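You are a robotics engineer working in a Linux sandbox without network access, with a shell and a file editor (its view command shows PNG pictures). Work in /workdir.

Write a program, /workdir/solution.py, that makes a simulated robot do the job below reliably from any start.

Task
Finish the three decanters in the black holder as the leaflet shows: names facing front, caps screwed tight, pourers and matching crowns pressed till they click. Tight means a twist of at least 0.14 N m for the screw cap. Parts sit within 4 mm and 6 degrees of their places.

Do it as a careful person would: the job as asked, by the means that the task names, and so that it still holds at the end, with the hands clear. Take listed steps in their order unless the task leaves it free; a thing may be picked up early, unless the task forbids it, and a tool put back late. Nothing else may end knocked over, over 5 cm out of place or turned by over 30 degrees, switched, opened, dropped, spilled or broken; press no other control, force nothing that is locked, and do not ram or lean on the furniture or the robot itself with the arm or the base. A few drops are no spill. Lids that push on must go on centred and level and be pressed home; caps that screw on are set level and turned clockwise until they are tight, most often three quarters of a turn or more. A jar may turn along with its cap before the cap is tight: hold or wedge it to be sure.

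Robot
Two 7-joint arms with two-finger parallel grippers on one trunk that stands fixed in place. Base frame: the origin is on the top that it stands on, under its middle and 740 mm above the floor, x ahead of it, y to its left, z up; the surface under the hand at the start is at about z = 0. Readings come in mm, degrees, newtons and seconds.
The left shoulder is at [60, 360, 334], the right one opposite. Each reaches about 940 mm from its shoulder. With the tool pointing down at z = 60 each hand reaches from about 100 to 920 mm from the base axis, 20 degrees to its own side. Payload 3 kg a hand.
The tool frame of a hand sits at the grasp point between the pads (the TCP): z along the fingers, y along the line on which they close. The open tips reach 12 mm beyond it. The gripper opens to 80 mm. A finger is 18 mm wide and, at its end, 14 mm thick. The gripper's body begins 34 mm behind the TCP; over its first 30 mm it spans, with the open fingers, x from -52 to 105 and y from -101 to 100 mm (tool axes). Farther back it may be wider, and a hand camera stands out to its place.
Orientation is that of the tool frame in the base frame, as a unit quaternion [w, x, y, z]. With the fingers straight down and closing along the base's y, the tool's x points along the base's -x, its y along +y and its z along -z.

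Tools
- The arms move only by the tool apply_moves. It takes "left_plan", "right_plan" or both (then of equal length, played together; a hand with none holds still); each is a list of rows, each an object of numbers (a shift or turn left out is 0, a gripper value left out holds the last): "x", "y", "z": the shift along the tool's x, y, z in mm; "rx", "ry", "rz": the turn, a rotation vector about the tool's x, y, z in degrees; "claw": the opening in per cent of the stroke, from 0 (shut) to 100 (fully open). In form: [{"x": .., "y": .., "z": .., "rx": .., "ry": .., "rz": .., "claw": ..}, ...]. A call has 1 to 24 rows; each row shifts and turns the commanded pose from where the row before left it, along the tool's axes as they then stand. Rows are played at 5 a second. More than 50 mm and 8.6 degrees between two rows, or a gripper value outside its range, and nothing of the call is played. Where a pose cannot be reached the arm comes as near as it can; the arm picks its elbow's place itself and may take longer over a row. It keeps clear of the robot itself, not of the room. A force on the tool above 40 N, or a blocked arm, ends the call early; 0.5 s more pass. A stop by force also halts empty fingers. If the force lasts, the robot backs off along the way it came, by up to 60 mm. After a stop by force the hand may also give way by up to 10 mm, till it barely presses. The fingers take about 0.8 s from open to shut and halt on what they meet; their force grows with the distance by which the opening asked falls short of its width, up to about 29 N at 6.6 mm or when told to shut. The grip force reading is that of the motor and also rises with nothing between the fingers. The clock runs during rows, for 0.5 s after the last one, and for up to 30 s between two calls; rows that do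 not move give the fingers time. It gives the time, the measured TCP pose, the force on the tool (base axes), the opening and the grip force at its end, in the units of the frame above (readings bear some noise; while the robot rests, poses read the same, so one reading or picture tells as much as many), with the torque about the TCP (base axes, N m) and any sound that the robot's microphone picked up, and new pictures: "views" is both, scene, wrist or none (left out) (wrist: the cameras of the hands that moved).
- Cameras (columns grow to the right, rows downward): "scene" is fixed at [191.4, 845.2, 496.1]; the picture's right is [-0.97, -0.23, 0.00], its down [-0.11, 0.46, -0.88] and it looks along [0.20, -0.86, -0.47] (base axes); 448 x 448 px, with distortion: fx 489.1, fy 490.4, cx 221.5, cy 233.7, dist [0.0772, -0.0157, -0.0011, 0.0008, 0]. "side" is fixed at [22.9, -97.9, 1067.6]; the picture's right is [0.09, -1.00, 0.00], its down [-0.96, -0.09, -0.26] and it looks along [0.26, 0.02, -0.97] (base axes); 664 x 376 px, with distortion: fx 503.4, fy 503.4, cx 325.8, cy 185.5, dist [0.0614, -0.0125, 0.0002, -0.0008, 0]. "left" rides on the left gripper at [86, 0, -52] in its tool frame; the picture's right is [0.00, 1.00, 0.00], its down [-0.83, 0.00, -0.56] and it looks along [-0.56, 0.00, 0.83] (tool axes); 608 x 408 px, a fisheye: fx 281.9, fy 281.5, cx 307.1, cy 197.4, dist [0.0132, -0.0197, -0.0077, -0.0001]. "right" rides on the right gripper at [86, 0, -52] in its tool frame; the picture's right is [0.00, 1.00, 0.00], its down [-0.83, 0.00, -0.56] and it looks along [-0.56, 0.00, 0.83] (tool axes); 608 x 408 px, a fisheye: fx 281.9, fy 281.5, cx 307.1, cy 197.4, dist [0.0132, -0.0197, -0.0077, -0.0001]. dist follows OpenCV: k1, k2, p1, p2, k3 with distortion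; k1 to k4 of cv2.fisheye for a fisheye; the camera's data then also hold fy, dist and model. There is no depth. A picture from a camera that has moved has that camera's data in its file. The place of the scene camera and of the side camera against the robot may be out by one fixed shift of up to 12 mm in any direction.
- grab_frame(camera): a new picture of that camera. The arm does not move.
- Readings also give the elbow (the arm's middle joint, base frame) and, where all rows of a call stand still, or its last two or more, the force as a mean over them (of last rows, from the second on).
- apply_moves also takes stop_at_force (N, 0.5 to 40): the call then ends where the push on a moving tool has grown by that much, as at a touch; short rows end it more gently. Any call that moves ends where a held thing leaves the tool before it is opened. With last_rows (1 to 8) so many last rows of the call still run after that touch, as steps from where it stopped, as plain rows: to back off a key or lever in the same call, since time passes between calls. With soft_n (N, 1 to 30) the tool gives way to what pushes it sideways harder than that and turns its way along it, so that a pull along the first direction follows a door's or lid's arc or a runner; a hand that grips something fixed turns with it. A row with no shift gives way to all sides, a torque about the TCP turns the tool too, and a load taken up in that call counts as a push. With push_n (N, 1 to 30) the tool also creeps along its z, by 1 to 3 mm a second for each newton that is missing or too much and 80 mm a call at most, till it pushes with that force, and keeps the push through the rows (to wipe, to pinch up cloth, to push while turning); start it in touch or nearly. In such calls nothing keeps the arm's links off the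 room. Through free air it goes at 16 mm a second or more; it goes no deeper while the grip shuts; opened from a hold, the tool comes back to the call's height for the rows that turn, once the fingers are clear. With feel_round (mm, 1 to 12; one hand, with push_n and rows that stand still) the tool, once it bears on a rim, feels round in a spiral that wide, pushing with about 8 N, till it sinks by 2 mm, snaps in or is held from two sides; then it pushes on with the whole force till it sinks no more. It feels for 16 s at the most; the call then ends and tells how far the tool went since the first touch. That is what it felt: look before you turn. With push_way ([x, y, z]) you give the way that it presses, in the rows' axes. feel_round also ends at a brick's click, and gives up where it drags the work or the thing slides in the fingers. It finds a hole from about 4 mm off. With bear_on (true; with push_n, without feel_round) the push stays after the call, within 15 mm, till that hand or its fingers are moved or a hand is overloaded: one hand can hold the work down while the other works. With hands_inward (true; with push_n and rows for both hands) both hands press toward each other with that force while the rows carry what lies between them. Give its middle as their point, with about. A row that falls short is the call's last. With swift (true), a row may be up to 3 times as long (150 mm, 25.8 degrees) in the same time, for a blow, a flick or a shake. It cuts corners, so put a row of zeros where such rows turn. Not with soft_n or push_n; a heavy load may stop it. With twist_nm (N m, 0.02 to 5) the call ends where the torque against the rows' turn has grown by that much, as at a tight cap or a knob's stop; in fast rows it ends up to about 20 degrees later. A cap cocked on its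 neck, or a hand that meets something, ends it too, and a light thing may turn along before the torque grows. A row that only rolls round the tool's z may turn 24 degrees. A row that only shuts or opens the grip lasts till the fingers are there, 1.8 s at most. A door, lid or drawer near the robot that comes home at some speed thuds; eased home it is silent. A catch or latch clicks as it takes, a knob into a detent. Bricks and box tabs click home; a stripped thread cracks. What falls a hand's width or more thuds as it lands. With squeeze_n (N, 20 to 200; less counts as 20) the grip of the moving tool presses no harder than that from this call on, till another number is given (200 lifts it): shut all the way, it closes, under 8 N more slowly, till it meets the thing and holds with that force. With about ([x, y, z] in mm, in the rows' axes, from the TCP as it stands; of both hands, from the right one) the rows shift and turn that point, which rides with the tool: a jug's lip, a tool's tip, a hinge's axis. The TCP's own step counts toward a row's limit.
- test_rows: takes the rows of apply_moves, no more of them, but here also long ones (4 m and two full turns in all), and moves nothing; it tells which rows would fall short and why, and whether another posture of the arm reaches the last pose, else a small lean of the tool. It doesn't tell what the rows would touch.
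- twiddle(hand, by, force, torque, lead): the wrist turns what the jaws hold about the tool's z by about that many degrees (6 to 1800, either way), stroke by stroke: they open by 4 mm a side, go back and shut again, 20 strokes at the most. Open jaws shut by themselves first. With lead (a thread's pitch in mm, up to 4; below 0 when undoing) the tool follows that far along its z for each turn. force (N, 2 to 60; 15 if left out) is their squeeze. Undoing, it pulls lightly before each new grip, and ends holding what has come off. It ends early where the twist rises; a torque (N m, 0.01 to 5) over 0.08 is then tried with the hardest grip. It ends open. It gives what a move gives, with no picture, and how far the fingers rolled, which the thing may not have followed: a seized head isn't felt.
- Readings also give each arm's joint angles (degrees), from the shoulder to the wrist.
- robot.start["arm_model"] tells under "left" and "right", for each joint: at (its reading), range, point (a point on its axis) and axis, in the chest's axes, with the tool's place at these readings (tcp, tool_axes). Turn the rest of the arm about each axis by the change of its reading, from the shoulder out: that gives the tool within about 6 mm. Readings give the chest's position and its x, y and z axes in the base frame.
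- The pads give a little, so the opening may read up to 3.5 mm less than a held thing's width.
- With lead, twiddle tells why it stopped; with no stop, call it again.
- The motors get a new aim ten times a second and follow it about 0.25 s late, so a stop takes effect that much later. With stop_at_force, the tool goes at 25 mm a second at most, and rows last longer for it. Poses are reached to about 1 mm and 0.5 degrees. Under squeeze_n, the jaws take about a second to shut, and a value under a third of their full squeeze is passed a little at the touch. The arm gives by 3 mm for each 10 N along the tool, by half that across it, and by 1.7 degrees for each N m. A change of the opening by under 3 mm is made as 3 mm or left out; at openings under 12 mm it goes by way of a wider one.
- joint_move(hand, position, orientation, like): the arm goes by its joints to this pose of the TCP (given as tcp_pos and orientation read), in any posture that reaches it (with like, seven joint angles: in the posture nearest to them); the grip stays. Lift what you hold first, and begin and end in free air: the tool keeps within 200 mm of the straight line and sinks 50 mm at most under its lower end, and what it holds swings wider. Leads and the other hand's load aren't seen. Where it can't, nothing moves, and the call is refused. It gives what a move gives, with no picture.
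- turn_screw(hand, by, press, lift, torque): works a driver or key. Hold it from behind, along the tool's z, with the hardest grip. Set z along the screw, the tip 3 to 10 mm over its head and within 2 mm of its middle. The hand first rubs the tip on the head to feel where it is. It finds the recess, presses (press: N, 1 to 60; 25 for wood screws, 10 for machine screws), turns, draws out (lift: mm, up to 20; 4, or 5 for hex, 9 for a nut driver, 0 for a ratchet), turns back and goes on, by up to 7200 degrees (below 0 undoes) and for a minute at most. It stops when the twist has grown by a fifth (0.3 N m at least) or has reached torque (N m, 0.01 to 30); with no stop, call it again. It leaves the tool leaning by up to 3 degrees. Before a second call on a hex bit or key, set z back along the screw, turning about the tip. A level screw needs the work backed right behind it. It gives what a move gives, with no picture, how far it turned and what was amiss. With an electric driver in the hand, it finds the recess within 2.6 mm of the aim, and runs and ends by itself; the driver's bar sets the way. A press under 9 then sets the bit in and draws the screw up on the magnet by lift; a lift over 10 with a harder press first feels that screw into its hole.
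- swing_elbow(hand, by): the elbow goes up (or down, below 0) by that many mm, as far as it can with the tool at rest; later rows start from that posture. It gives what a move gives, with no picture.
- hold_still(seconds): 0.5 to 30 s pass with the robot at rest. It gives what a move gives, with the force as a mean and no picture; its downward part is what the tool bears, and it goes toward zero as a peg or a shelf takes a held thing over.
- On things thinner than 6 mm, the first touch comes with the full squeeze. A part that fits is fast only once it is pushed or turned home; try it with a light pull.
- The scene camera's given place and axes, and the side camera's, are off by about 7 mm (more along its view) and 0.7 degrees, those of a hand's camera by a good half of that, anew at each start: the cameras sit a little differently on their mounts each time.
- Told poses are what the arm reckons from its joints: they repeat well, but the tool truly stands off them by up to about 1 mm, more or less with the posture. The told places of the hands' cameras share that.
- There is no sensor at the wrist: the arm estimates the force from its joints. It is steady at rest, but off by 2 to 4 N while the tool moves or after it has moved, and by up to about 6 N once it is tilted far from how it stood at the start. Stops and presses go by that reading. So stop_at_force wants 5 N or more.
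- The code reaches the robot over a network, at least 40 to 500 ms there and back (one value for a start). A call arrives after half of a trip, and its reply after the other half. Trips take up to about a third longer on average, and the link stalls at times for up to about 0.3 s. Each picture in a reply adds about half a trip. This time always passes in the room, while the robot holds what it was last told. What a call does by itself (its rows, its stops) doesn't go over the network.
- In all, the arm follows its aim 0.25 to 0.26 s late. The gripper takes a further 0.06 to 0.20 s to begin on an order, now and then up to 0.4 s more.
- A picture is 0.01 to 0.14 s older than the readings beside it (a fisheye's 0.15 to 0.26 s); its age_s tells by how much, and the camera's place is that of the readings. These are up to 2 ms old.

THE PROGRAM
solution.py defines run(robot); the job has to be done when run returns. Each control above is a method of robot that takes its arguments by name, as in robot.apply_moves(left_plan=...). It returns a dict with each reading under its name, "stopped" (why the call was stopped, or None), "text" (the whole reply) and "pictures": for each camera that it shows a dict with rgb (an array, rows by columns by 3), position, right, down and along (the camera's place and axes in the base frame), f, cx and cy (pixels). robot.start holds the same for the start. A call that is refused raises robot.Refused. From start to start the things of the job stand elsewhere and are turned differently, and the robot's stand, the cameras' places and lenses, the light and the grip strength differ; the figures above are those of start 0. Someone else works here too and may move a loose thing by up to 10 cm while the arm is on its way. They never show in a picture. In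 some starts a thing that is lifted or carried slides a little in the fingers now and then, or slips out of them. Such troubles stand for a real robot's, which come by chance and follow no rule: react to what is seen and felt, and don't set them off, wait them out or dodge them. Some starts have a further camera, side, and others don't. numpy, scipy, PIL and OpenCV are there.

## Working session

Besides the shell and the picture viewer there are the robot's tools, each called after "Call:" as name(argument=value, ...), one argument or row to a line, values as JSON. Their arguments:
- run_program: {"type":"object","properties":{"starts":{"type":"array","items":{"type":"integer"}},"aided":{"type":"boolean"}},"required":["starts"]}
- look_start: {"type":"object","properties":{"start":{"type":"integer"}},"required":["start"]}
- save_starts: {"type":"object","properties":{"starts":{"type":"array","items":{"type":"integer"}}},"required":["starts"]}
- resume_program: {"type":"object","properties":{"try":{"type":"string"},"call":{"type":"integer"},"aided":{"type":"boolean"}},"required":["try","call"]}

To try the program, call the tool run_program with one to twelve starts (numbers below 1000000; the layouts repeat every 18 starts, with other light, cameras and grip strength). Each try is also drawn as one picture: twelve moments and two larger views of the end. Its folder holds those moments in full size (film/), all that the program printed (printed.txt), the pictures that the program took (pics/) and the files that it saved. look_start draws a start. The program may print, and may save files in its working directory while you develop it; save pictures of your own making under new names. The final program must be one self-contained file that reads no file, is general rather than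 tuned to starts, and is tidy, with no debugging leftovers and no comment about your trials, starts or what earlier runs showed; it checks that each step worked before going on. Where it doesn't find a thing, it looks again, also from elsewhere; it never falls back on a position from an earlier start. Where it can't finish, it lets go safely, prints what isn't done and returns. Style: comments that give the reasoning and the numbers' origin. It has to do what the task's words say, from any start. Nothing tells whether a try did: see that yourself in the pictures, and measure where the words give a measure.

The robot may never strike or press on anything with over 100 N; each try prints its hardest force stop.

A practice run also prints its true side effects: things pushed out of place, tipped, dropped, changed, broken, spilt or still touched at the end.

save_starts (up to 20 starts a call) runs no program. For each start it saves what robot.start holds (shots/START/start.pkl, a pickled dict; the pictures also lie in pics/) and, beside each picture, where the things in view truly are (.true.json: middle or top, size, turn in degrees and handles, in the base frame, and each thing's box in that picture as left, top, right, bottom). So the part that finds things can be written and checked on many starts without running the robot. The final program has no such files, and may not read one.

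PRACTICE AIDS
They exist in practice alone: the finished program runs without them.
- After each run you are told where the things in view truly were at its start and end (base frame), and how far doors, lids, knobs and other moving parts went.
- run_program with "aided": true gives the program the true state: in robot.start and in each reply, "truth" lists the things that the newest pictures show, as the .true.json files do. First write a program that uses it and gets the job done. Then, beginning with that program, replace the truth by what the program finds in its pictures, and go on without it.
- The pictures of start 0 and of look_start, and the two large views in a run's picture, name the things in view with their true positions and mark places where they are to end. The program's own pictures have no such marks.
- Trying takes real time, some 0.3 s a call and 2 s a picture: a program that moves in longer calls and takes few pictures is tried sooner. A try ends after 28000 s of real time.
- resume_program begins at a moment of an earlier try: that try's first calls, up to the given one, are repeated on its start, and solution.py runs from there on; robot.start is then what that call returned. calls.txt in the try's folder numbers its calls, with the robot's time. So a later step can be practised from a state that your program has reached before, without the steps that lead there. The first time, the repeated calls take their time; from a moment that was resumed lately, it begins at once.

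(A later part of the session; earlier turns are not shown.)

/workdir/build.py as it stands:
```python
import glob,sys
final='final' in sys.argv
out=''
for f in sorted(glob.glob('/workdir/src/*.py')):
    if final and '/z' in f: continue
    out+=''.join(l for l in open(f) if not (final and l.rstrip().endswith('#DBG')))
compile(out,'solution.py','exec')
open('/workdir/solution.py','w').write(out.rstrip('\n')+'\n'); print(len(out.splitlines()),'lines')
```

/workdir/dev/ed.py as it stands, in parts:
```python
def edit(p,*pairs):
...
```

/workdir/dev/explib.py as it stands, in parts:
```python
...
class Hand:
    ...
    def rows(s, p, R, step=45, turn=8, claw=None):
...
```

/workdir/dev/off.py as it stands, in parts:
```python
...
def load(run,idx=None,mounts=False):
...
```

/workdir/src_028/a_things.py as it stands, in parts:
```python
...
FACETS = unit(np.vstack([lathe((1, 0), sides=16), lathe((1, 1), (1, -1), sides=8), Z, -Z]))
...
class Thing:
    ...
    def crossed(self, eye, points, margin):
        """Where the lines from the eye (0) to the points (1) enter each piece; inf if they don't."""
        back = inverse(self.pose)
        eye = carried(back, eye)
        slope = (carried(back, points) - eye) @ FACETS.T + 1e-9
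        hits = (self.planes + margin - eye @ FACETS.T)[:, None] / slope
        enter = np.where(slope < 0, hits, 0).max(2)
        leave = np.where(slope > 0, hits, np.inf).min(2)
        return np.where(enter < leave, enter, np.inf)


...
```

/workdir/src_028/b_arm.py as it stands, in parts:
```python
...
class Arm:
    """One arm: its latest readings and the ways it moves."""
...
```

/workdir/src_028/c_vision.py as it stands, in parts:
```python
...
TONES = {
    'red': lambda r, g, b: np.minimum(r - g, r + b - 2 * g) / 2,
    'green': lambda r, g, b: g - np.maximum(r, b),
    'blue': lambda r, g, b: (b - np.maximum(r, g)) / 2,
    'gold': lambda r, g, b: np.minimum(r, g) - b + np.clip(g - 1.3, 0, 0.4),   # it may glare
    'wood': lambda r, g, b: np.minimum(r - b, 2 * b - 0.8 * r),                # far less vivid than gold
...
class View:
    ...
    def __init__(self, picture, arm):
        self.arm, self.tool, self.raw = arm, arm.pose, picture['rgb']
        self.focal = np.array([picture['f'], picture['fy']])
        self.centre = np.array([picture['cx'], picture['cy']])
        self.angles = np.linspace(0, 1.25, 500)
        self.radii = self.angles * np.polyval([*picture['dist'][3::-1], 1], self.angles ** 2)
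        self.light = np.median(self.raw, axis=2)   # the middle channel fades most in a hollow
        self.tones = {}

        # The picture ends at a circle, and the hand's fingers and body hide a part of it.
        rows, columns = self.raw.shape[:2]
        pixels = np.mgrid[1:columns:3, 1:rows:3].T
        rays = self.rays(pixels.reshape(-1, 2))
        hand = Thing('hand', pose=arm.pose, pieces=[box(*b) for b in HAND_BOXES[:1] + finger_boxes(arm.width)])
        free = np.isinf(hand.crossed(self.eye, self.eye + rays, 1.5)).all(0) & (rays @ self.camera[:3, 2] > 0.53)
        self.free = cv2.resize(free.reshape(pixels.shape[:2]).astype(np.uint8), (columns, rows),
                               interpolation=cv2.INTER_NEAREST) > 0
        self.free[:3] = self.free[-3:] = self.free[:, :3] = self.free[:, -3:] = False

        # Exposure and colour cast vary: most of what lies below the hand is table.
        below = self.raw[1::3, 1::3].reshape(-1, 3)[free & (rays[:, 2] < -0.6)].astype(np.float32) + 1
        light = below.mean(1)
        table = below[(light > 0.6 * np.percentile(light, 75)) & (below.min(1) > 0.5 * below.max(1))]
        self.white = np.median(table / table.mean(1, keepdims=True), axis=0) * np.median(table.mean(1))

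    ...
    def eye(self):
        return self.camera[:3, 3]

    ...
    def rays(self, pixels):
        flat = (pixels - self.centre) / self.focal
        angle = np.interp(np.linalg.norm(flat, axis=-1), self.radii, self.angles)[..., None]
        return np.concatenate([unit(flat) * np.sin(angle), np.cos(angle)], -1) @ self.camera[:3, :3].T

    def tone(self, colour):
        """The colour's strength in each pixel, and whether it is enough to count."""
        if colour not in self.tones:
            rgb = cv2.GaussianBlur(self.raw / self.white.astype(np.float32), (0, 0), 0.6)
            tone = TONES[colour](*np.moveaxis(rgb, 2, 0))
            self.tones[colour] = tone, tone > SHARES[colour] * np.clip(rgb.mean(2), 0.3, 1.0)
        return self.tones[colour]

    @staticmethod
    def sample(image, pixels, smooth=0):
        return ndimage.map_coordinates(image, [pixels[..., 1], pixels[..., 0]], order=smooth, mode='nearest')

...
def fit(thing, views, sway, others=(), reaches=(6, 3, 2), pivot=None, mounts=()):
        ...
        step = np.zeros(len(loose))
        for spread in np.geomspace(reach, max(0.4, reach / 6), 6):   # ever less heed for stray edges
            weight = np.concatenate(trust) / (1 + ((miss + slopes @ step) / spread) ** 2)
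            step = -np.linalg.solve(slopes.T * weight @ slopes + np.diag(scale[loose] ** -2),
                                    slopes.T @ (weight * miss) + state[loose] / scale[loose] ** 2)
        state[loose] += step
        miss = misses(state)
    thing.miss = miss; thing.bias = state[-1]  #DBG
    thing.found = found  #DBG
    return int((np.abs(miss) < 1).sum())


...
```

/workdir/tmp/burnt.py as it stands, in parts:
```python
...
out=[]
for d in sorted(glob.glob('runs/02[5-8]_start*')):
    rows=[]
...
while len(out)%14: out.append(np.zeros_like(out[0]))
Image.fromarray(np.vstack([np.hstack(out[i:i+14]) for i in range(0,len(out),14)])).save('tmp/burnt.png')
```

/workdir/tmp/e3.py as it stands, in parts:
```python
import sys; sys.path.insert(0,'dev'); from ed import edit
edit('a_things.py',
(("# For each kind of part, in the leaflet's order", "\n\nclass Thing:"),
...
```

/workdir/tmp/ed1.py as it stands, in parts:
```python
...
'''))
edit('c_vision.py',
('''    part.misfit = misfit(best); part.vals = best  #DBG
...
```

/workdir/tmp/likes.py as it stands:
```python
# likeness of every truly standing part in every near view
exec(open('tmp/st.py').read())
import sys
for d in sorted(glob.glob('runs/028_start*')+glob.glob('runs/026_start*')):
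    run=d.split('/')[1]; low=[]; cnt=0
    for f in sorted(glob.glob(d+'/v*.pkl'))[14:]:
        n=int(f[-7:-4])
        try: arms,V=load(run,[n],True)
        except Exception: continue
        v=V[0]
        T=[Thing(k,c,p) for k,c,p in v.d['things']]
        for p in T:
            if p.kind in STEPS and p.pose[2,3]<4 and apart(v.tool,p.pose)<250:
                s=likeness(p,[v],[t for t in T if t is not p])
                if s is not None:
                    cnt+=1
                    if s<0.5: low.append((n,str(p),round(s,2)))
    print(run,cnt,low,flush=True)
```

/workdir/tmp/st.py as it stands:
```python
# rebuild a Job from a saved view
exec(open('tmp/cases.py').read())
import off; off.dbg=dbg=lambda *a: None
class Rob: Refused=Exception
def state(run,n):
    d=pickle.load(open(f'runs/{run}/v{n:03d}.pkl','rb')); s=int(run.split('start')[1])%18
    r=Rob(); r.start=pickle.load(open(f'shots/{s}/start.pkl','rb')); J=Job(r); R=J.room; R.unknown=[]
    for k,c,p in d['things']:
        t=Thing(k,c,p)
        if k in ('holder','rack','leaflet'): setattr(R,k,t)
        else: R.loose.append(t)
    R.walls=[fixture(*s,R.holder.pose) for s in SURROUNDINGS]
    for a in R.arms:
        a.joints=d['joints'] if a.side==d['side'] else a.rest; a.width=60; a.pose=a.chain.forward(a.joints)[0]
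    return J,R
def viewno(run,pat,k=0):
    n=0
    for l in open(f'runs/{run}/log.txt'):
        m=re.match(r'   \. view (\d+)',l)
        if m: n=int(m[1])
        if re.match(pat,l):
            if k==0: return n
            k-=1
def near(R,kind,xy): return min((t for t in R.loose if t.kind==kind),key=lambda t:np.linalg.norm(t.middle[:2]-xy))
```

View /workdir/tmp/so63.png

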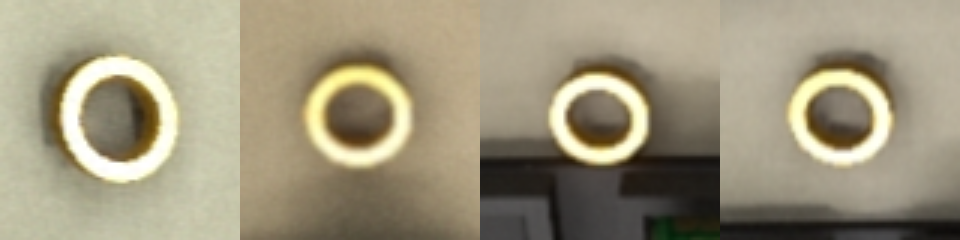

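```bash
cd /workdir && cat > tmp/e1.py <<'E'
import sys; sys.path.insert(0,'dev')
from ed import edit
edit('c_vision.py',
("""            tone = TONES[colour](*np.moveaxis(rgb, 2, 0))
""","""            tone = TONES[colour](*np.moveaxis(rgb, 2, 0))
            if colour == 'gold':   # a collar's flat top can glare till red and green burn out
                tone = np.maximum(tone, np.clip((self.raw[..., :2].min(2) - np.float32(238)) / 12, -1, 0.5))
"""),
("""        self.light = np.median(self.raw, axis=2)   # the middle channel fades most in a hollow
""","""        self.light = np.median(self.raw, axis=2).astype(np.float32)   # this fades most in a hollow
"""),
("""    thing.found = found  #DBG
""",""))
edit('a_things.py',
("""        hits = (self.planes + margin - eye @ FACETS.T)[:, None] / slope
        enter = np.where(slope < 0, hits, 0).max(2)
        leave = np.where(slope > 0, hits, np.inf).min(2)
        return np.where(enter < leave, enter, np.inf)
""","""        entries = []
        for heights in self.planes + margin - eye @ FACETS.T:
            hits = heights / slope
            enter, leave = np.where(slope < 0, hits, 0).max(1), np.where(slope > 0, hits, np.inf).min(1)
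            entries.append(np.where(enter < leave, enter, np.inf))
        return np.array(entries)
"""))
E
python3 tmp/e1.py && (timeout 570 python3 tmp/likes.py > tmp/likes.out &) ; cat > tmp/burnt2.py <<'E'
exec(open('tmp/st.py').read())
from PIL import Image
out=[]
for d in sorted(glob.glob('runs/02[5-8]_start*')):
    run=d.split('/')[1]; rows=[]; wm=0
    for f in sorted(glob.glob(d+'/v*.pkl')):
        try: dd=pickle.load(open(f,'rb'))
        except Exception: continue
        raw=dd['pic']['rgb']; m=(raw[...,:2].min(2)>241).astype(np.uint8)
        n,lab,st,c=cv2.connectedComponentsWithStats(m)
        if n<2 or st[1:,4].max()<60: continue
        v=load(run,[int(f[-7:-4])],True)[1][0]; wm=max(wm,v.white.max())
        for k in range(1,n):
            r=v.rays(c[k]); 
            if st[k,4]>60 and r[2]<-.2 and v.sample(v.free,c[k][None])[0]:
                sp=v.eye-r*v.eye[2]/r[2]
                if sp[0]>150: rows.append((st[k,4],f,c[k],raw,sp))
    print(run,wm,len(rows),sorted([int(r[0]) for r in rows])[::-1][:8],flush=True)
    for a,f,c,raw,sp in sorted(rows,key=lambda r:-r[0])[:5]:
        p=cv2.getRectSubPix(raw,(80,80),tuple(map(float,c))).copy()
        cv2.putText(p,d[-2:],(2,10),0,0.35,(255,0,255)); out.append(p)
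while len(out)%14: out.append(np.zeros_like(out[0]))
Image.fromarray(np.vstack([np.hstack(out[i:i+14]) for i in range(0,len(out),14)])).save('tmp/burnt.png')
E
timeout 560 python3 tmp/burnt2.py; sleep 100; cat tmp/likes.out
```

```text
025_start22 184.62521 3 [233, 88, 78]
025_start27 164.4787 7 [503, 357, 352, 303, 270, 260, 224]
026_start46 0 0 []
026_start49 142.33766 3 [422, 145, 130]
026_start50 195.44505 8 [357, 336, 196, 192, 142, 123, 103, 68]
026_start51 179.83269 3 [585, 152, 105]
026_start52 137.82178 4 [983, 152, 68, 62]
026_start53 198.07622 19 [375, 375, 353, 311, 227, 215, 171, 169]
027_start36 125.417145 2 [218, 96]
027_start44 166.00835 5 [608, 364, 164, 120, 118]
027_start46 199.56046 14 [529, 299, 282, 254, 223, 213, 126, 120]
027_start47 167.68588 11 [521, 457, 378, 369, 260, 248, 160, 93]
028_start54 185.15158 8 [1193, 339, 321, 303, 152, 131, 73, 66]
028_start55 0 0 []
028_start56 128.64221 1 [164]
028_start57 156.52174 0 []
028_start59 132.70834 2 [223, 91]
028_start60 151.20294 6 [471, 395, 113, 110, 103, 70]
028_start61 117.73556 2 [112, 74]
028_start62 143.01802 3 [412, 107, 87]
028_start63 210.22952 15 [679, 534, 385, 372, 295, 252, 220, 198]
028_start64 147.07095 5 [297, 212, 187, 186, 66]
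028_start65 156.1941 3 [231, 124, 84]
028_start66 182.28517 5 [191, 135, 88, 80, 79]
026_start46 0 []
026_start49 121 []
026_start50 90 []
026_start51 151 []
026_start52 102 []
026_start53 87 []
028_start54 86 []
028_start55 109 []
028_start56 119 []
028_start57 44 []
028_start59 135 [(55, 'cap', 0.0)]
028_start60 109 []
028_start61 120 []
028_start62 99 []
028_start63 147 []
028_start64 116 []
028_start65 89 []
028_start66 110 []
```

View /workdir/tmp/burnt.png

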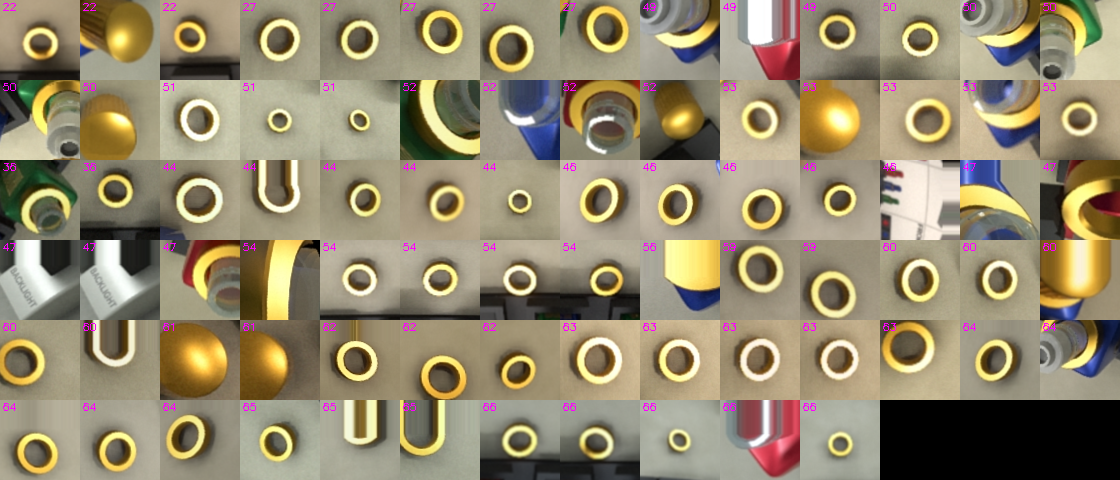

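```bash
cd /workdir && cat dev/zz_test_slip.py; grep -n "DROP\|SETBACK\|examined\|put down\|^pick" runs/027_start44/log.txt | cut -c1-190 | head -30
```

```text
def run(robot):
    job = Job(robot); room = job.room
    rng = np.random.default_rng(int(abs(robot.start['left_tcp_pos'][1]) * 10))
    state = dict(left=5, armed=None)
    real_set_on, real_swing = job.set_on, Arm.swing
    def drop(arm):
        part = arm.held; state['armed'] = None; state['left'] -= 1
        dbg(f'DROP {part} from {part.middle.round()}')
        arm.held = None
        arm.play([{'claw': (arm.width + 7) / 0.8}]); arm.call('hold_still', seconds=0.5); arm.play([{'claw': 0}])
        raise Slipped(part)
    def set_on(arm, colour):
        if state['left'] and rng.random() < 0.35:
            state['armed'] = rng.choice([0, 1, 1, 2, 9])
            if state['armed'] == 0: drop(arm)
        return real_set_on(arm, colour)
    def swing(arm, joints):
        if state['armed'] and arm.held:
            state['armed'] -= 1
            if state['armed'] == 0:
                real_swing(arm, arm.joints + rng.uniform(0.3, 1) * (joints - arm.joints)); drop(arm)
        real_swing(arm, joints)
    real_measure = job.measure_hold
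    def measure_hold(arm, view):
        if state['armed']: drop(arm)
        return real_measure(arm, view)
    job.set_on, Arm.swing, job.measure_hold = set_on, swing, measure_hold
    job.finish()
    undone = ', '.join(f'{kind} ({colour})' for kind, colour in job.undone())
    print(f'not done: {undone}' if undone else 'done')
59:pick green decanter left yaw -30 lean -10 tilt 0 opening 56 | at [400.7, 190.7, 68.0] yaw 131.1 true [401.0, 191.0, 68.0] yaw -138.0 tilt 0
91:pick blue decanter right yaw 135 lean 15 tilt 0 opening 56 | at [166.4, 237.1, 68.0] yaw 70.8 true [166.0, 237.0, 68.0] yaw -19.0 tilt 0
108:DROP blue decanter from [243. 128. 133.]
111:SETBACK the blue decanter has slipped out of the fingers | at [242.9, 128.3, 132.8] yaw 116.4 true [138.0, 196.0, 26.0] yaw -158.0 tilt 90
130:examined blue decanter in 2 views: tilt 90 az 120 like 0.8193358006910614 | at [139.1, 196.6, 26.1] yaw 91.4 true [138.0, 196.0, 26.0] yaw -158.0 tilt 90
132:pick red decanter right yaw 80 lean 10 tilt 0 opening 56 | at [367.5, 370.8, 68.0] yaw 10.0 true [367.0, 371.0, 68.0] yaw -81.0 tilt 0
145:DROP red decanter from [368. 369. 115.]
148:SETBACK the red decanter has slipped out of the fingers | at [368.0, 368.7, 115.2] yaw 7.3 true [367.0, 370.0, 68.0] yaw -81.0 tilt 0
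185:examined red decanter in 4 views: tilt 0 az 0 like 0.845619841895136 | at [366.4, 370.5, 68.0] yaw -171.0 true [367.0, 370.0, 68.0] yaw -81.0 tilt 0
187:pick collar right yaw -85 lean -5 tilt 0 opening 62 | at [168.1, 93.5, 6.0] true [168.0, 94.0, 6.0] yaw -123.0 tilt 0
203:put down collar at [425. 230.  16.] yaw 60 lean -3 tilt 2
224:examined collar in 4 views: tilt 0 az 0 like 1.0 | at [425.4, 230.8, 6.0] true [425.0, 230.0, 6.0] yaw 22.0 tilt 0
225:SETBACK no hand gets at the decanter
228:pick red decanter right yaw 80 lean 10 tilt 0 opening 56 | at [366.4, 370.5, 68.0] yaw -171.0 true [367.0, 370.0, 68.0] yaw -81.0 tilt 0
261:SETBACK no hand gets at the decanter
262:SETBACK no hand gets at the decanter
263:SETBACK no hand gets at the decanter
264:SETBACK no hand gets at the decanter
```

```bash
cd /workdir && python3 - <<'E'
s=open('dev/zz_test_slip.py').read()
s=s.replace("    job.set_on, Arm.swing","""    real_call = Arm.call
    def call(arm, control, **a):
        reply = real_call(arm, control, **a)
        if control == 'twiddle' and not state.get('undone'):
            state['undone'] = True; reply = dict(reply); reply['fingers rolled'] = 100
        return reply
    Arm.call = call
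    job.set_on, Arm.swing""")
open('src/zz_test.py','w').write(s)
E
python3 build.py
```

```text
1774 lines
```

Call:
run_program(
  starts=[44,3,11,28],
  aided=true,
)

```text
start 44: the program ran to its end; ended at 1252 s after 672 calls; force stops 0; side effects: none; picture: runs/029_start44/film.png
truly, at the start (base frame, mm): red decanter middle [367.0, 371.0, 68.0], turned -81.0 degrees; neck collar middle [178.0, -94.0, 6.0], turned 156.0 degrees; blue decanter middle [166.0, 237.0, 68.0], turned -19.0 degrees; neck collar middle [513.0, -316.0, 6.0], turned -177.0 degrees; green decanter middle [401.0, 191.0, 68.0], turned -138.0 degrees; neck collar middle [168.0, 94.0, 6.0], turned -123.0 degrees; pourer middle [245.0, -315.0, 15.0], turned -90.0 degrees; screw cap middle [356.0, -282.0, 18.0], turned -117.0 degrees; red crown middle [420.0, -341.0, 24.0], turned 75.0 degrees; pourer middle [245.0, -370.0, 15.0], turned -90.0 degrees; screw cap middle [308.0, -377.0, 18.0], turned -98.0 degrees; blue crown middle [489.0, -429.0, 24.0], turned -121.0 degrees; pourer middle [245.0, -425.0, 15.0], turned -90.0 degrees; screw cap middle [352.0, -443.0, 18.0], turned 168.0 degrees; green crown middle [396.0, -168.0, 24.0], turned -125.0 degrees; decanter leaflet middle [628.0, -26.0, 133.0], turned -89.0 degrees
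truly, at the end (base frame, mm): red decanter middle [295.0, 71.0, 76.0], turned -90.0 degrees; neck collar middle [296.0, -40.0, 120.0], turned 59.0 degrees; blue decanter middle [295.0, -40.0, 76.0], turned -89.0 degrees; neck collar middle [295.0, 71.0, 120.0], turned -117.0 degrees; green decanter middle [295.0, -150.0, 76.0], turned 89.0 degrees; neck collar middle [295.0, -151.0, 120.0], turned -33.0 degrees; pourer middle [328.0, -331.0, 11.0], turned -88.0 degrees; screw cap middle [356.0, -282.0, 18.0], turned -117.0 degrees; red crown middle [420.0, -341.0, 24.0], turned 75.0 degrees; pourer middle [12.0, -254.0, 14.0], turned -179.0 degrees; screw cap middle [307.0, -380.0, 18.0], turned -102.0 degrees; blue crown middle [489.0, -429.0, 24.0], turned -121.0 degrees; pourer middle [295.0, 71.0, 145.0], turned 150.0 degrees; screw cap middle [352.0, -443.0, 18.0], turned 168.0 degrees; green crown middle [396.0, -168.0, 24.0], turned -125.0 degrees
the blue decanter has slipped out of the fingers
the red decanter has slipped out of the fingers
joint_move was refused: it found no way there; nothing moved
the pourer has slipped out of the fingers
the pourer has slipped out of the fingers
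no hand gets at the pourer
no hand gets at the pourer
no hand gets at the pourer
no hand gets at the pourer
no hand gets at the pourer
no hand gets at the pourer
no hand gets at the pourer
no hand gets at the pourer
no hand gets at the pourer
no hand gets at the pourer
not done: pourer (green), pourer (blue), cap (green), cap (blue), cap (red), crown (green), crown (blue), crown (red)

start 3: the program ran to its end; ended at 948 s after 522 calls; force stops 0; side effects: none; picture: runs/029_start3/film.png
truly, at the start (base frame, mm): red decanter middle [275.0, 476.0, 68.0], turned 93.0 degrees; neck collar middle [403.0, 340.0, 6.0], turned -177.0 degrees; blue decanter middle [175.0, 235.0, 68.0], turned -15.0 degrees; neck collar middle [437.0, 51.0, 6.0], turned -180.0 degrees; green decanter middle [483.0, 259.0, 68.0], turned -116.0 degrees; neck collar middle [448.0, -38.0, 6.0], turned 169.0 degrees; pourer middle [245.0, -215.0, 15.0], turned -90.0 degrees; screw cap middle [320.0, -215.0, 18.0], turned 71.0 degrees; red crown middle [398.0, -266.0, 24.0], turned -93.0 degrees; pourer middle [245.0, -270.0, 15.0], turned -90.0 degrees; screw cap middle [341.0, -279.0, 18.0], turned -84.0 degrees; blue crown middle [498.0, -328.0, 24.0], turned 115.0 degrees; pourer middle [245.0, -325.0, 15.0], turned -90.0 degrees; screw cap middle [418.0, -333.0, 18.0], turned -127.0 degrees; green crown middle [430.0, -132.0, 24.0], turned -92.0 degrees; decanter leaflet middle [608.0, -14.0, 133.0], turned -89.0 degrees
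truly, at the end (base frame, mm): red decanter middle [295.0, 171.0, 76.0], turned 90.0 degrees; neck collar middle [295.0, -49.0, 120.0], turned 34.0 degrees; blue decanter middle [295.0, 60.0, 76.0], turned -89.0 degrees; neck collar middle [294.0, 171.0, 120.0], turned 110.0 degrees; green decanter middle [295.0, -50.0, 76.0], turned 91.0 degrees; neck collar middle [294.0, 61.0, 120.0], turned -101.0 degrees; pourer middle [295.0, -50.0, 145.0], turned 56.0 degrees; screw cap middle [320.0, -215.0, 18.0], turned 71.0 degrees; red crown middle [398.0, -266.0, 24.0], turned -93.0 degrees; pourer middle [324.0, 4.0, 19.0], turned 86.0 degrees; screw cap middle [341.0, -279.0, 18.0], turned -84.0 degrees; blue crown middle [498.0, -328.0, 24.0], turned 115.0 degrees; pourer middle [295.0, 171.0, 145.0], turned 180.0 degrees; screw cap middle [418.0, -333.0, 18.0], turned -127.0 degrees; green crown middle [430.0, -132.0, 24.0], turned -92.0 degrees
the red decanter has slipped out of the fingers
the red decanter has slipped out of the fingers
the collar has slipped out of the fingers
the pourer has slipped out of the fingers
no hand gets at the pourer
no hand gets at the pourer
no hand gets at the pourer
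no hand gets at the pourer
no hand gets at the pourer
not done: pourer (blue), cap (green), cap (blue), cap (red), crown (green), crown (blue), crown (red)

start 11: the program ran to its end; ended at 880 s after 428 calls; force stops 0; side effects: none; picture: runs/029_start11/film.png
truly, at the start (base frame, mm): red decanter middle [481.0, 305.0, 68.0], turned -57.0 degrees; neck collar middle [424.0, 64.0, 6.0], turned -130.0 degrees; blue decanter middle [195.0, 176.0, 68.0], turned -59.0 degrees; neck collar middle [180.0, 43.0, 6.0], turned 23.0 degrees; green decanter middle [323.0, 204.0, 68.0], turned -105.0 degrees; neck collar middle [446.0, -189.0, 6.0], turned 15.0 degrees; pourer middle [245.0, -315.0, 15.0], turned -90.0 degrees; screw cap middle [334.0, -315.0, 18.0], turned -121.0 degrees; red crown middle [498.0, -343.0, 24.0], turned -89.0 degrees; pourer middle [245.0, -370.0, 15.0], turned -90.0 degrees; screw cap middle [339.0, -394.0, 18.0], turned -114.0 degrees; blue crown middle [438.0, -381.0, 24.0], turned -97.0 degrees; pourer middle [245.0, -425.0, 15.0], turned -90.0 degrees; screw cap middle [298.0, -509.0, 18.0], turned -171.0 degrees; green crown middle [432.0, -303.0, 24.0], turned -82.0 degrees; decanter leaflet middle [597.0, 41.0, 133.0], turned -90.0 degrees
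truly, at the end (base frame, mm): red decanter middle [295.0, 71.0, 76.0], turned -90.0 degrees; neck collar middle [295.0, -148.0, 120.0], turned 80.0 degrees; blue decanter middle [295.0, -40.0, 76.0], turned -89.0 degrees; neck collar middle [295.0, -40.0, 120.0], turned 144.0 degrees; green decanter middle [295.0, -149.0, 76.0], turned -90.0 degrees; neck collar middle [295.0, 71.0, 120.0], turned -45.0 degrees; pourer middle [295.0, -149.0, 145.0], turned -30.0 degrees; screw cap middle [334.0, -315.0, 18.0], turned -121.0 degrees; red crown middle [498.0, -343.0, 24.0], turned -89.0 degrees; pourer middle [362.0, -96.0, 12.0], turned 156.0 degrees; screw cap middle [339.0, -394.0, 18.0], turned -114.0 degrees; blue crown middle [438.0, -381.0, 24.0], turned -97.0 degrees; pourer middle [295.0, 71.0, 145.0], turned 121.0 degrees; screw cap middle [298.0, -509.0, 18.0], turned -171.0 degrees; green crown middle [432.0, -304.0, 24.0], turned -83.0 degrees
the red decanter has slipped out of the fingers
the collar has slipped out of the fingers
the pourer has slipped out of the fingers
no hand gets at the pourer
no hand gets at the pourer
no hand gets at the pourer
no hand gets at the pourer
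no hand gets at the pourer
not done: pourer (blue), cap (green), cap (blue), cap (red), crown (green), crown (blue), crown (red)

start 28: the program ran to its end; ended at 926 s after 512 calls; force stops 0; side effects: none; picture: runs/029_start28/film.png
truly, at the start (base frame, mm): red decanter middle [530.0, 292.0, 68.0], turned 1.0 degrees; neck collar middle [175.0, -243.0, 6.0], turned 62.0 degrees; blue decanter middle [135.0, 228.0, 68.0], turned -47.0 degrees; neck collar middle [400.0, 124.0, 6.0], turned -89.0 degrees; green decanter middle [342.0, 274.0, 68.0], turned -69.0 degrees; neck collar middle [178.0, -6.0, 6.0], turned -85.0 degrees; pourer middle [245.0, -315.0, 15.0], turned -90.0 degrees; screw cap middle [316.0, -279.0, 18.0], turned -91.0 degrees; red crown middle [499.0, -358.0, 24.0], turned -95.0 degrees; pourer middle [245.0, -370.0, 15.0], turned -90.0 degrees; screw cap middle [338.0, -363.0, 18.0], turned -154.0 degrees; blue crown middle [421.0, -340.0, 24.0], turned -88.0 degrees; pourer middle [245.0, -425.0, 15.0], turned -90.0 degrees; screw cap middle [426.0, -449.0, 18.0], turned -95.0 degrees; green crown middle [429.0, -201.0, 24.0], turned -116.0 degrees; decanter leaflet middle [576.0, -29.0, 133.0], turned -88.0 degrees
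truly, at the end (base frame, mm): red decanter middle [295.0, 70.0, 76.0], turned -90.0 degrees; neck collar middle [295.0, -151.0, 120.0], turned 62.0 degrees; blue decanter middle [295.0, -40.0, 76.0], turned 90.0 degrees; neck collar middle [463.0, 9.0, 21.0], turned -121.0 degrees; green decanter middle [295.0, -151.0, 76.0], turned 90.0 degrees; neck collar middle [294.0, 70.0, 120.0], turned 73.0 degrees; pourer middle [245.0, -315.0, 15.0], turned -90.0 degrees; screw cap middle [316.0, -279.0, 18.0], turned -91.0 degrees; red crown middle [499.0, -358.0, 24.0], turned -95.0 degrees; pourer middle [245.0, -370.0, 15.0], turned -90.0 degrees; screw cap middle [338.0, -363.0, 18.0], turned -154.0 degrees; blue crown middle [421.0, -340.0, 24.0], turned -88.0 degrees; pourer middle [245.0, -425.0, 15.0], turned -90.0 degrees; screw cap middle [426.0, -449.0, 18.0], turned -95.0 degrees; green crown middle [429.0, -201.0, 24.0], turned -116.0 degrees
the red decanter has slipped out of the fingers
the collar has slipped out of the fingers
the collar has slipped out of the fingers
the collar has slipped out of the fingers
the hand does not get down to the collar
the collar has slipped out of the fingers
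no hand gets at the collar
no hand gets at the collar
no hand gets at the collar
no hand gets at the collar
not done: collar (blue), pourer (green), pourer (blue), pourer (red), cap (green), cap (blue), cap (red), crown (green), crown (blue), crown (red)
```

```bash
cd /workdir && for d in runs/0*_start*; do f=$d/log.txt; [ -f $f ] || continue; if grep -q "DROP" $f; then continue; fi; n=$(grep -c "^mounted" $f); s=$(grep -c "slipped" $f); echo "$d mounted $n slips $s"; done | awk '$3>0 || $5>0' | column -c 200; for d in runs/0*_start*; do f=$d/log.txt; [ -f $f ] || continue; if grep -q "DROP" $f; then continue; fi; grep -H -B3 "slipped" $f | cut -c1-260; done
```

```text
runs/017_start1/log.txt-   . #414 800 l apply 3x{z:-7.3}  at [410.1, -156.0, 56.2] j [52, 37, 4, 110, -4, 34, -161] F [3.5, 0.4, -1.7] T [-0.06, 0.56, -0.07] w 41.6  
runs/017_start1/log.txt-   . #415 801 l apply 1x{z:-25.0}  at [410.5, -156.2, 80.5] j [53, 34, 3, 110, -3, 36, -162] F [1.2, 0.0, -1.6] T [0.05, 0.14, -0.09] w 42.0  
runs/017_start1/log.txt-   . #416 802 l joint   at [410.6, -156.3, 81.3] j [53, 34, 3, 110, -3, 36, -162] F [1.4, 0.0, -0.5] T [0.01, 0.13, -0.02] w 0.0 stopped (left hand): the held thing left the tool; the commanded pose is now the measured one {'LIKE': [54.
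runs/017_start1/log.txt:SETBACK green crown: the green crown has slipped out of the fingers | at [410.5, -156.2, 71.0] true [395.0, -190.0, 21.0] yaw -28.0 tilt 90
runs/017_start7/log.txt-   . #147 238 l apply 3x{x:0.6,z:-7.3}  at [427.3, 36.9, 36.8] j [34, 26, 6, 136, 3, 22, 52] F [-0.3, -0.7, 0.0] T [0.05, -0.15, 0.04] w 40.5  
runs/017_start7/log.txt-   . #148 238 l apply 1x{x:2.2,z:-24.9}  at [427.2, 36.8, 62.3] j [34, 21, 7, 137, 4, 25, 52] F [1.1, 0.6, -0.5] T [-0.06, -0.05, 0.04] w 40.5  
runs/017_start7/log.txt-   . #149 240 l joint   at [412.1, 1.8, 112.9] j [41, 16, 4, 135, 4, 33, 45] F [-0.1, 1.7, -0.5] T [-0.25, -0.16, -0.17] w 0.0 stopped (left hand): the held thing left the tool; the commanded pose is now the measured one {'LIKE': [55.0,
runs/017_start7/log.txt:SETBACK green collar: the collar has slipped out of the fingers | at [411.9, 1.8, 103.8] true [421.0, 12.0, 6.0] yaw -32.0 tilt 0
--
runs/017_start7/log.txt-came down: off [-0.23 -0.03 -0.45]
runs/017_start7/log.txt-   . #176 290 r apply 1x{claw:0.0}  at [137.9, 32.7, 15.9] j [59, 25, 15, 142, 7, 32, -157] F [0.0, 1.5, 2.8] T [-0.11, 0.24, 0.1] w 39.9  
runs/017_start7/log.txt-   . #177 292 r apply 3x{x:-2.5,z:-6.9}  at [138.1, 32.5, 38.3] j [58, 21, 16, 143, 8, 35, -157] F [-0.4, -0.7, 0.5] T [0.1, 0.1, -0.18] w 20.4 stopped in row 3 (right hand): the held thing left the tool; the commanded pose is now the m
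runs/017_start7/log.txt:SETBACK green collar: the collar has slipped out of the fingers | at [138.2, 32.6, 28.4] true [138.0, 32.0, 6.0] yaw -179.0 tilt 0
runs/025_start27/log.txt-   . #119 219 l apply 3x{x:3.1,z:-6.6}  at [472.3, 416.9, 149.7] j [-1, 6, -2, 139, -18, 56, -25] F [-0.7, 0.6, -1.1] T [-0.11, 0.07, -0.05] w 24.6  
runs/025_start27/log.txt-   . #120 220 l apply 1x{x:10.6,z:-22.7}  at [472.0, 417.8, 173.7] j [-1, 3, -2, 139, -17, 60, -26] F [-1.0, 0.0, -2.8] T [-0.07, -0.09, -0.06] w 22.8  
runs/025_start27/log.txt-   . #121 221 l joint   at [457.5, 364.3, 176.9] j [3, 0, 2, 141, -14, 60, -21] F [-0.1, 1.9, -1.7] T [-0.11, -0.04, 0.04] w 0.0 stopped (left hand): the held thing left the tool; the commanded pose is now the measured one {'LIKE': [39
runs/025_start27/log.txt:SETBACK the red decanter has slipped out of the fingers | at [458.3, 363.8, 117.8] yaw 1.5 true [479.0, 395.0, 68.0] yaw -81.0 tilt 0
--
runs/025_start27/log.txt-   . #172 336 l apply 1x{claw:0.0}  at [478.6, 395.4, 126.8] j [3, 11, -3, 137, -14, 55, -20] F [-0.5, 0.1, -1.7] T [-0.02, -0.06, 0.08] w 23.7  
runs/025_start27/log.txt-   . #173 337 l apply 3x{x:3.1,z:-6.6}  at [478.5, 395.8, 148.1] j [3, 8, -3, 137, -14, 58, -21] F [-0.3, 0.0, -4.4] T [-0.03, 0.03, -0.1] w 23.7  
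runs/025_start27/log.txt-   . #174 338 l apply 1x{x:10.6,z:-22.7}  at [479.0, 395.3, 174.1] j [3, 5, -3, 136, -14, 62, -22] F [-1.7, -0.3, 0.7] T [-0.04, -0.25, -0.1] w 0.0 stopped in row 1 (left hand): the held thing left the tool; the commanded pose is now t
runs/025_start27/log.txt:SETBACK the red decanter has slipped out of the fingers | at [479.3, 395.2, 115.3] yaw -171.6 true [431.0, 298.0, 36.0] yaw -31.0 tilt 88
--
runs/025_start27/log.txt-   . #577 1169 l apply 3x{x:0.6,z:-7.3}  at [426.7, -37.4, 56.9] j [45, 28, 2, 124, -1, 32, 7] F [-1.6, 0.8, -2.0] T [-0.09, -0.15, -0.05] w 41.2  
runs/025_start27/log.txt-   . #578 1170 l apply 1x{x:2.2,z:-24.9}  at [427.0, -37.1, 81.5] j [45, 25, 2, 125, -1, 35, 7] F [-0.2, 0.9, -2.6] T [-0.15, 0.01, -0.03] w 41.2  
runs/025_start27/log.txt-   . #579 1172 l joint   at [358.2, -51.9, 213.1] j [50, 4, 3, 132, 2, 47, 34] F [-2.1, -1.1, 1.0] T [0.13, -0.08, -0.08] w 0.0 stopped (left hand): the held thing left the tool; the commanded pose is now the measured one {'heard': 'th
runs/025_start27/log.txt:SETBACK the green crown has slipped out of the fingers | at [358.2, -51.9, 201.9] true [503.0, -40.0, 27.0] yaw -172.0 tilt 161
runs/026_start51/log.txt-   . #518 1069 r apply 1x{claw:0.0}  at [497.8, -270.6, 33.9] j [10, 22, 1, 146, -2, 13, -72] F [-0.7, 0.6, 1.2] T [-0.05, 0.12, 0.13] w 41.2  
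runs/026_start51/log.txt-   . #519 1071 r apply 3x{z:-7.3}  at [498.3, -270.4, 56.4] j [9, 18, 2, 146, -2, 16, -72] F [-0.2, 1.4, -2.1] T [-0.08, 0.14, -0.12] w 42.0  
runs/026_start51/log.txt-   . #520 1071 r apply 1x{z:-25.0}  at [497.9, -270.9, 62.2] j [9, 17, 2, 147, -1, 17, -72] F [-0.1, -1.3, -1.0] T [0.11, 0.15, 0.0] w 0.0 stopped in row 1 (right hand): the held thing left the tool; the commanded pose is now the measu
runs/026_start51/log.txt:SETBACK the red crown has slipped out of the fingers | at [497.9, -270.6, 51.8] true [499.0, -269.0, 24.0] yaw -62.0 tilt 0
runs/028_start66/log.txt-came down: off [-0.27 -0.24  0.52]
runs/028_start66/log.txt-   . #90 191 r apply 1x{claw:0.0}  at [155.7, 178.2, 126.0] j [63, 18, 16, 131, 9, 28, -76] F [0.3, 1.0, 1.8] T [-0.24, 0.09, 0.11] w 24.0  
runs/028_start66/log.txt-   . #91 192 r apply 3x{x:-1.3,z:-7.2}  at [156.2, 178.7, 149.1] j [62, 15, 16, 131, 10, 31, -75] F [0.5, 0.7, 2.8] T [-0.14, 0.13, 0.08] w 0.0 stopped in row 3 (right hand): the held thing left the tool; the commanded pose is now the 
runs/028_start66/log.txt:SETBACK the blue decanter has slipped out of the fingers | at [156.3, 178.8, 91.1] yaw 83.6 true [156.0, 180.0, 68.0] yaw 174.0 tilt 0bash: column: command not found
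```

```bash
cd /workdir && rm src/zz_test.py && for s in 44 3 11 28; do echo == $s; grep -n "DROP\|SETBACK\|examined\|put down\|^pick" runs/029_start$s/log.txt | cut -c1-200 | tail -22 | uniq -f1 ; done
```

```text
== 44
499:SETBACK the pourer has slipped out of the fingers | at [271.8, -250.5, 139.2] true [328.0, -331.0, 11.0] yaw -88.0 tilt 68
524:examined pourer in 4 views: tilt 68 az 158 like 0.8523523385119406 | at [327.1, -331.2, 12.0] true [328.0, -331.0, 11.0] yaw -88.0 tilt 68
526:pick pourer left yaw 25 lean -15 tilt 0 opening 42 | at [244.6, -370.4, 15.1] true [245.0, -370.0, 15.0] yaw -90.0 tilt 0
539:DROP pourer from [ 295. -225.  170.]
542:SETBACK the pourer has slipped out of the fingers | at [294.8, -225.5, 170.2] true [328.0, -331.0, 11.0] yaw -88.0 tilt 68
571:examined pourer in 4 views: tilt 0 az 0 like None | at [295.8, -53.2, 13.1] true [328.0, -331.0, 11.0] yaw -88.0 tilt 68
581:examined pourer in 2 views: tilt 0 az 0 like None | at [6.9, -266.6, 13.1] true [12.0, -254.0, 14.0] yaw -179.0 tilt 139
616:examined pourer in 2 views: tilt 0 az 0 like None | at [29.0, -260.5, 13.1] true [12.0, -254.0, 14.0] yaw -179.0 tilt 139
623:examined pourer in 2 views: tilt 27 az -85 like None | at [76.4, -279.0, 15.2] true [12.0, -254.0, 14.0] yaw -179.0 tilt 139
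628:examined pourer in 2 views: tilt 0 az 0 like 0.2463431876357485 | at [-9.8, -147.0, 13.1] true [12.0, -254.0, 14.0] yaw -179.0 tilt 139
666:examined pourer in 2 views: tilt 51 az -134 like 0.6426182516587421 | at [738.1, -337.0, 15.8] true [328.0, -331.0, 11.0] yaw -88.0 tilt 68
668:pick pourer left yaw 35 lean -20 tilt 0 opening 42 | at [244.4, -425.4, 15.1] true [245.0, -425.0, 15.0] yaw -90.0 tilt 0
706:SETBACK no hand gets at the pourer
== 3
238:DROP red decanter from [275. 432. 137.]
241:SETBACK the red decanter has slipped out of the fingers | at [275.3, 431.7, 137.4] yaw -177.8 true [272.0, 434.0, 68.0] yaw 92.0 tilt 0
282:examined red decanter in 4 views: tilt 0 az 0 like 0.8463767386619828 | at [272.7, 433.3, 68.0] yaw -178.3 true [272.0, 434.0, 68.0] yaw 92.0 tilt 0
284:pick red decanter right yaw 120 lean 20 tilt 0 opening 56 | at [272.7, 433.3, 68.0] yaw -178.3 true [272.0, 434.0, 68.0] yaw 92.0 tilt 0
320:pick collar right yaw -115 lean -10 tilt 0 opening 62 | at [402.5, 340.3, 6.0] true [403.0, 340.0, 6.0] yaw -177.0 tilt 0
353:pick collar right yaw 30 lean -5 tilt 0 opening 62 | at [437.0, 51.6, 6.0] true [437.0, 51.0, 6.0] yaw -180.0 tilt 0
367:DROP collar from [346.  59. 175.]
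370:SETBACK the collar has slipped out of the fingers | at [345.9, 59.3, 174.8] true [295.0, -49.0, 120.0] yaw 34.0 tilt 0
394:examined collar in 4 views: tilt 0 az 0 like 1.0 | at [488.0, 59.0, 6.0] true [488.0, 59.0, 6.0] yaw -2.0 tilt 180
396:pick collar right yaw 5 lean 10 tilt 0 opening 62 | at [488.0, 59.0, 6.0] true [488.0, 59.0, 6.0] yaw -2.0 tilt 180
430:pick collar right yaw 30 lean -5 tilt 0 opening 62 | at [447.7, -37.4, 6.0] true [448.0, -38.0, 6.0] yaw 169.0 tilt 0
463:pick pourer left yaw 115 lean -0 tilt 0 opening 42 | at [244.9, -214.9, 15.1] true [245.0, -215.0, 15.0] yaw -90.0 tilt 0
500:pick pourer left yaw 35 lean -10 tilt 0 opening 42 | at [244.8, -269.9, 15.1] true [245.0, -270.0, 15.0] yaw -90.0 tilt 0
515:DROP pourer from [299.  32. 185.]
518:SETBACK the pourer has slipped out of the fingers | at [298.9, 31.5, 184.9] true [295.0, -50.0, 145.0] yaw 56.0 tilt 0
543:examined pourer in 4 views: tilt 95 az 176 like 0.9871758308252485 | at [322.9, 4.2, 18.9] true [324.0, 4.0, 19.0] yaw 86.0 tilt 68
545:pick pourer left yaw 5 lean -25 tilt 0 opening 42 | at [244.7, -324.9, 15.1] true [245.0, -325.0, 15.0] yaw -90.0 tilt 0
579:SETBACK no hand gets at the pourer
== 11
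139:DROP red decanter from [482. 304. 114.]
142:SETBACK the red decanter has slipped out of the fingers | at [481.8, 304.0, 113.9] yaw 33.0 true [481.0, 305.0, 68.0] yaw -57.0 tilt 0
172:examined red decanter in 4 views: tilt 0 az 0 like 0.9241012167211892 | at [481.1, 304.9, 68.0] yaw -147.0 true [481.0, 305.0, 68.0] yaw -57.0 tilt 0
174:pick red decanter right yaw 85 lean 5 tilt 0 opening 56 | at [481.1, 304.9, 68.0] yaw -147.0 true [481.0, 305.0, 68.0] yaw -57.0 tilt 0
210:pick collar left yaw 35 lean -5 tilt 0 opening 62 | at [423.5, 63.3, 6.0] true [424.0, 64.0, 6.0] yaw -130.0 tilt 0
245:pick collar right yaw -15 lean -5 tilt 0 opening 62 | at [179.5, 43.4, 6.0] true [180.0, 43.0, 6.0] yaw 23.0 tilt 0
281:pick collar right yaw 35 lean -5 tilt 0 opening 62 | at [445.5, -189.5, 6.0] true [446.0, -189.0, 6.0] yaw 15.0 tilt 0
295:DROP collar from [405. -51. 123.]
298:SETBACK the collar has slipped out of the fingers | at [404.8, -51.2, 122.5] true [295.0, -40.0, 120.0] yaw 144.0 tilt 0
322:examined collar in 4 views: tilt 0 az 0 like 1.0 | at [404.0, -53.5, 6.0] true [404.0, -53.0, 6.0] yaw 15.0 tilt 0
324:pick collar right yaw 180 lean -0 tilt 0 opening 62 | at [404.0, -53.5, 6.0] true [404.0, -53.0, 6.0] yaw 15.0 tilt 0
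360:pick pourer left yaw -150 lean 10 tilt 0 opening 42 | at [244.7, -315.6, 15.1] true [245.0, -315.0, 15.0] yaw -90.0 tilt 0
397:pick pourer left yaw 25 lean -15 tilt 0 opening 42 | at [244.7, -370.6, 15.1] true [245.0, -370.0, 15.0] yaw -90.0 tilt 0
411:DROP pourer from [ 273. -285.  145.]
414:SETBACK the pourer has slipped out of the fingers | at [273.1, -285.0, 144.5] true [295.0, -149.0, 145.0] yaw -30.0 tilt 0
439:examined pourer in 4 views: tilt 87 az 67 like 0.8479076332467439 | at [362.7, -95.5, 11.9] true [362.0, -96.0, 12.0] yaw 156.0 tilt 90
441:pick pourer left yaw 40 lean -25 tilt 0 opening 42 | at [244.7, -425.6, 15.1] true [245.0, -425.0, 15.0] yaw -90.0 tilt 0
476:SETBACK no hand gets at the pourer
== 28
263:examined collar in 4 views: tilt 0 az 0 like 1.0 | at [399.6, 125.7, 6.0] true [399.0, 125.0, 6.0] yaw -87.0 tilt 0
265:pick collar left yaw -10 lean -5 tilt 0 opening 62 | at [399.6, 125.7, 6.0] true [399.0, 125.0, 6.0] yaw -87.0 tilt 0
282:DROP collar from [338.  23. 187.]
285:SETBACK the collar has slipped out of the fingers | at [337.9, 22.9, 187.2] true [463.0, 9.0, 21.0] yaw -121.0 tilt 90
310:examined collar in 4 views: tilt 89 az -33 like 1.0 | at [463.5, 9.2, 21.0] true [463.0, 9.0, 21.0] yaw -121.0 tilt 90
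312:pick collar left yaw -165 lean -10 tilt 0 opening 62 | at [178.1, -6.0, 6.0] true [178.0, -6.0, 6.0] yaw -85.0 tilt 0
328:DROP collar from [231.  20. 167.]
331:SETBACK the collar has slipped out of the fingers | at [231.3, 19.9, 167.4] true [234.0, 6.0, 10.0] yaw -31.0 tilt 12
362:examined collar in 4 views: tilt 0 az 0 like 0.969380498333872 | at [233.6, 5.5, 6.0] true [234.0, 6.0, 10.0] yaw -31.0 tilt 12
364:pick collar left yaw 5 lean 10 tilt 0 opening 62 | at [233.6, 5.5, 6.0] true [234.0, 6.0, 10.0] yaw -31.0 tilt 12
373:SETBACK the hand does not get down to the collar
404:examined collar in 4 views: tilt 0 az 0 like 0.9898330026124265 | at [233.8, 5.9, 6.0] true [234.0, 6.0, 10.0] yaw -31.0 tilt 12
406:pick collar left yaw -175 lean -10 tilt 0 opening 62 | at [233.8, 5.9, 6.0] true [234.0, 6.0, 10.0] yaw -31.0 tilt 12
420:DROP collar from [234.   5.  53.]
423:SETBACK the collar has slipped out of the fingers | at [233.9, 5.3, 52.9] true [204.0, 12.0, 6.0] yaw -30.0 tilt 0
460:examined collar in 4 views: tilt 0 az 0 like 1.0 | at [204.0, 12.0, 6.0] true [204.0, 12.0, 6.0] yaw -30.0 tilt 0
462:pick collar right yaw -0 lean -0 tilt 0 opening 62 | at [204.0, 12.0, 6.0] true [204.0, 12.0, 6.0] yaw -30.0 tilt 0
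498:pick collar left yaw -115 lean 5 tilt 0 opening 62 | at [174.7, -242.7, 6.0] true [175.0, -243.0, 6.0] yaw 62.0 tilt 0
534:SETBACK no hand gets at the collar
```

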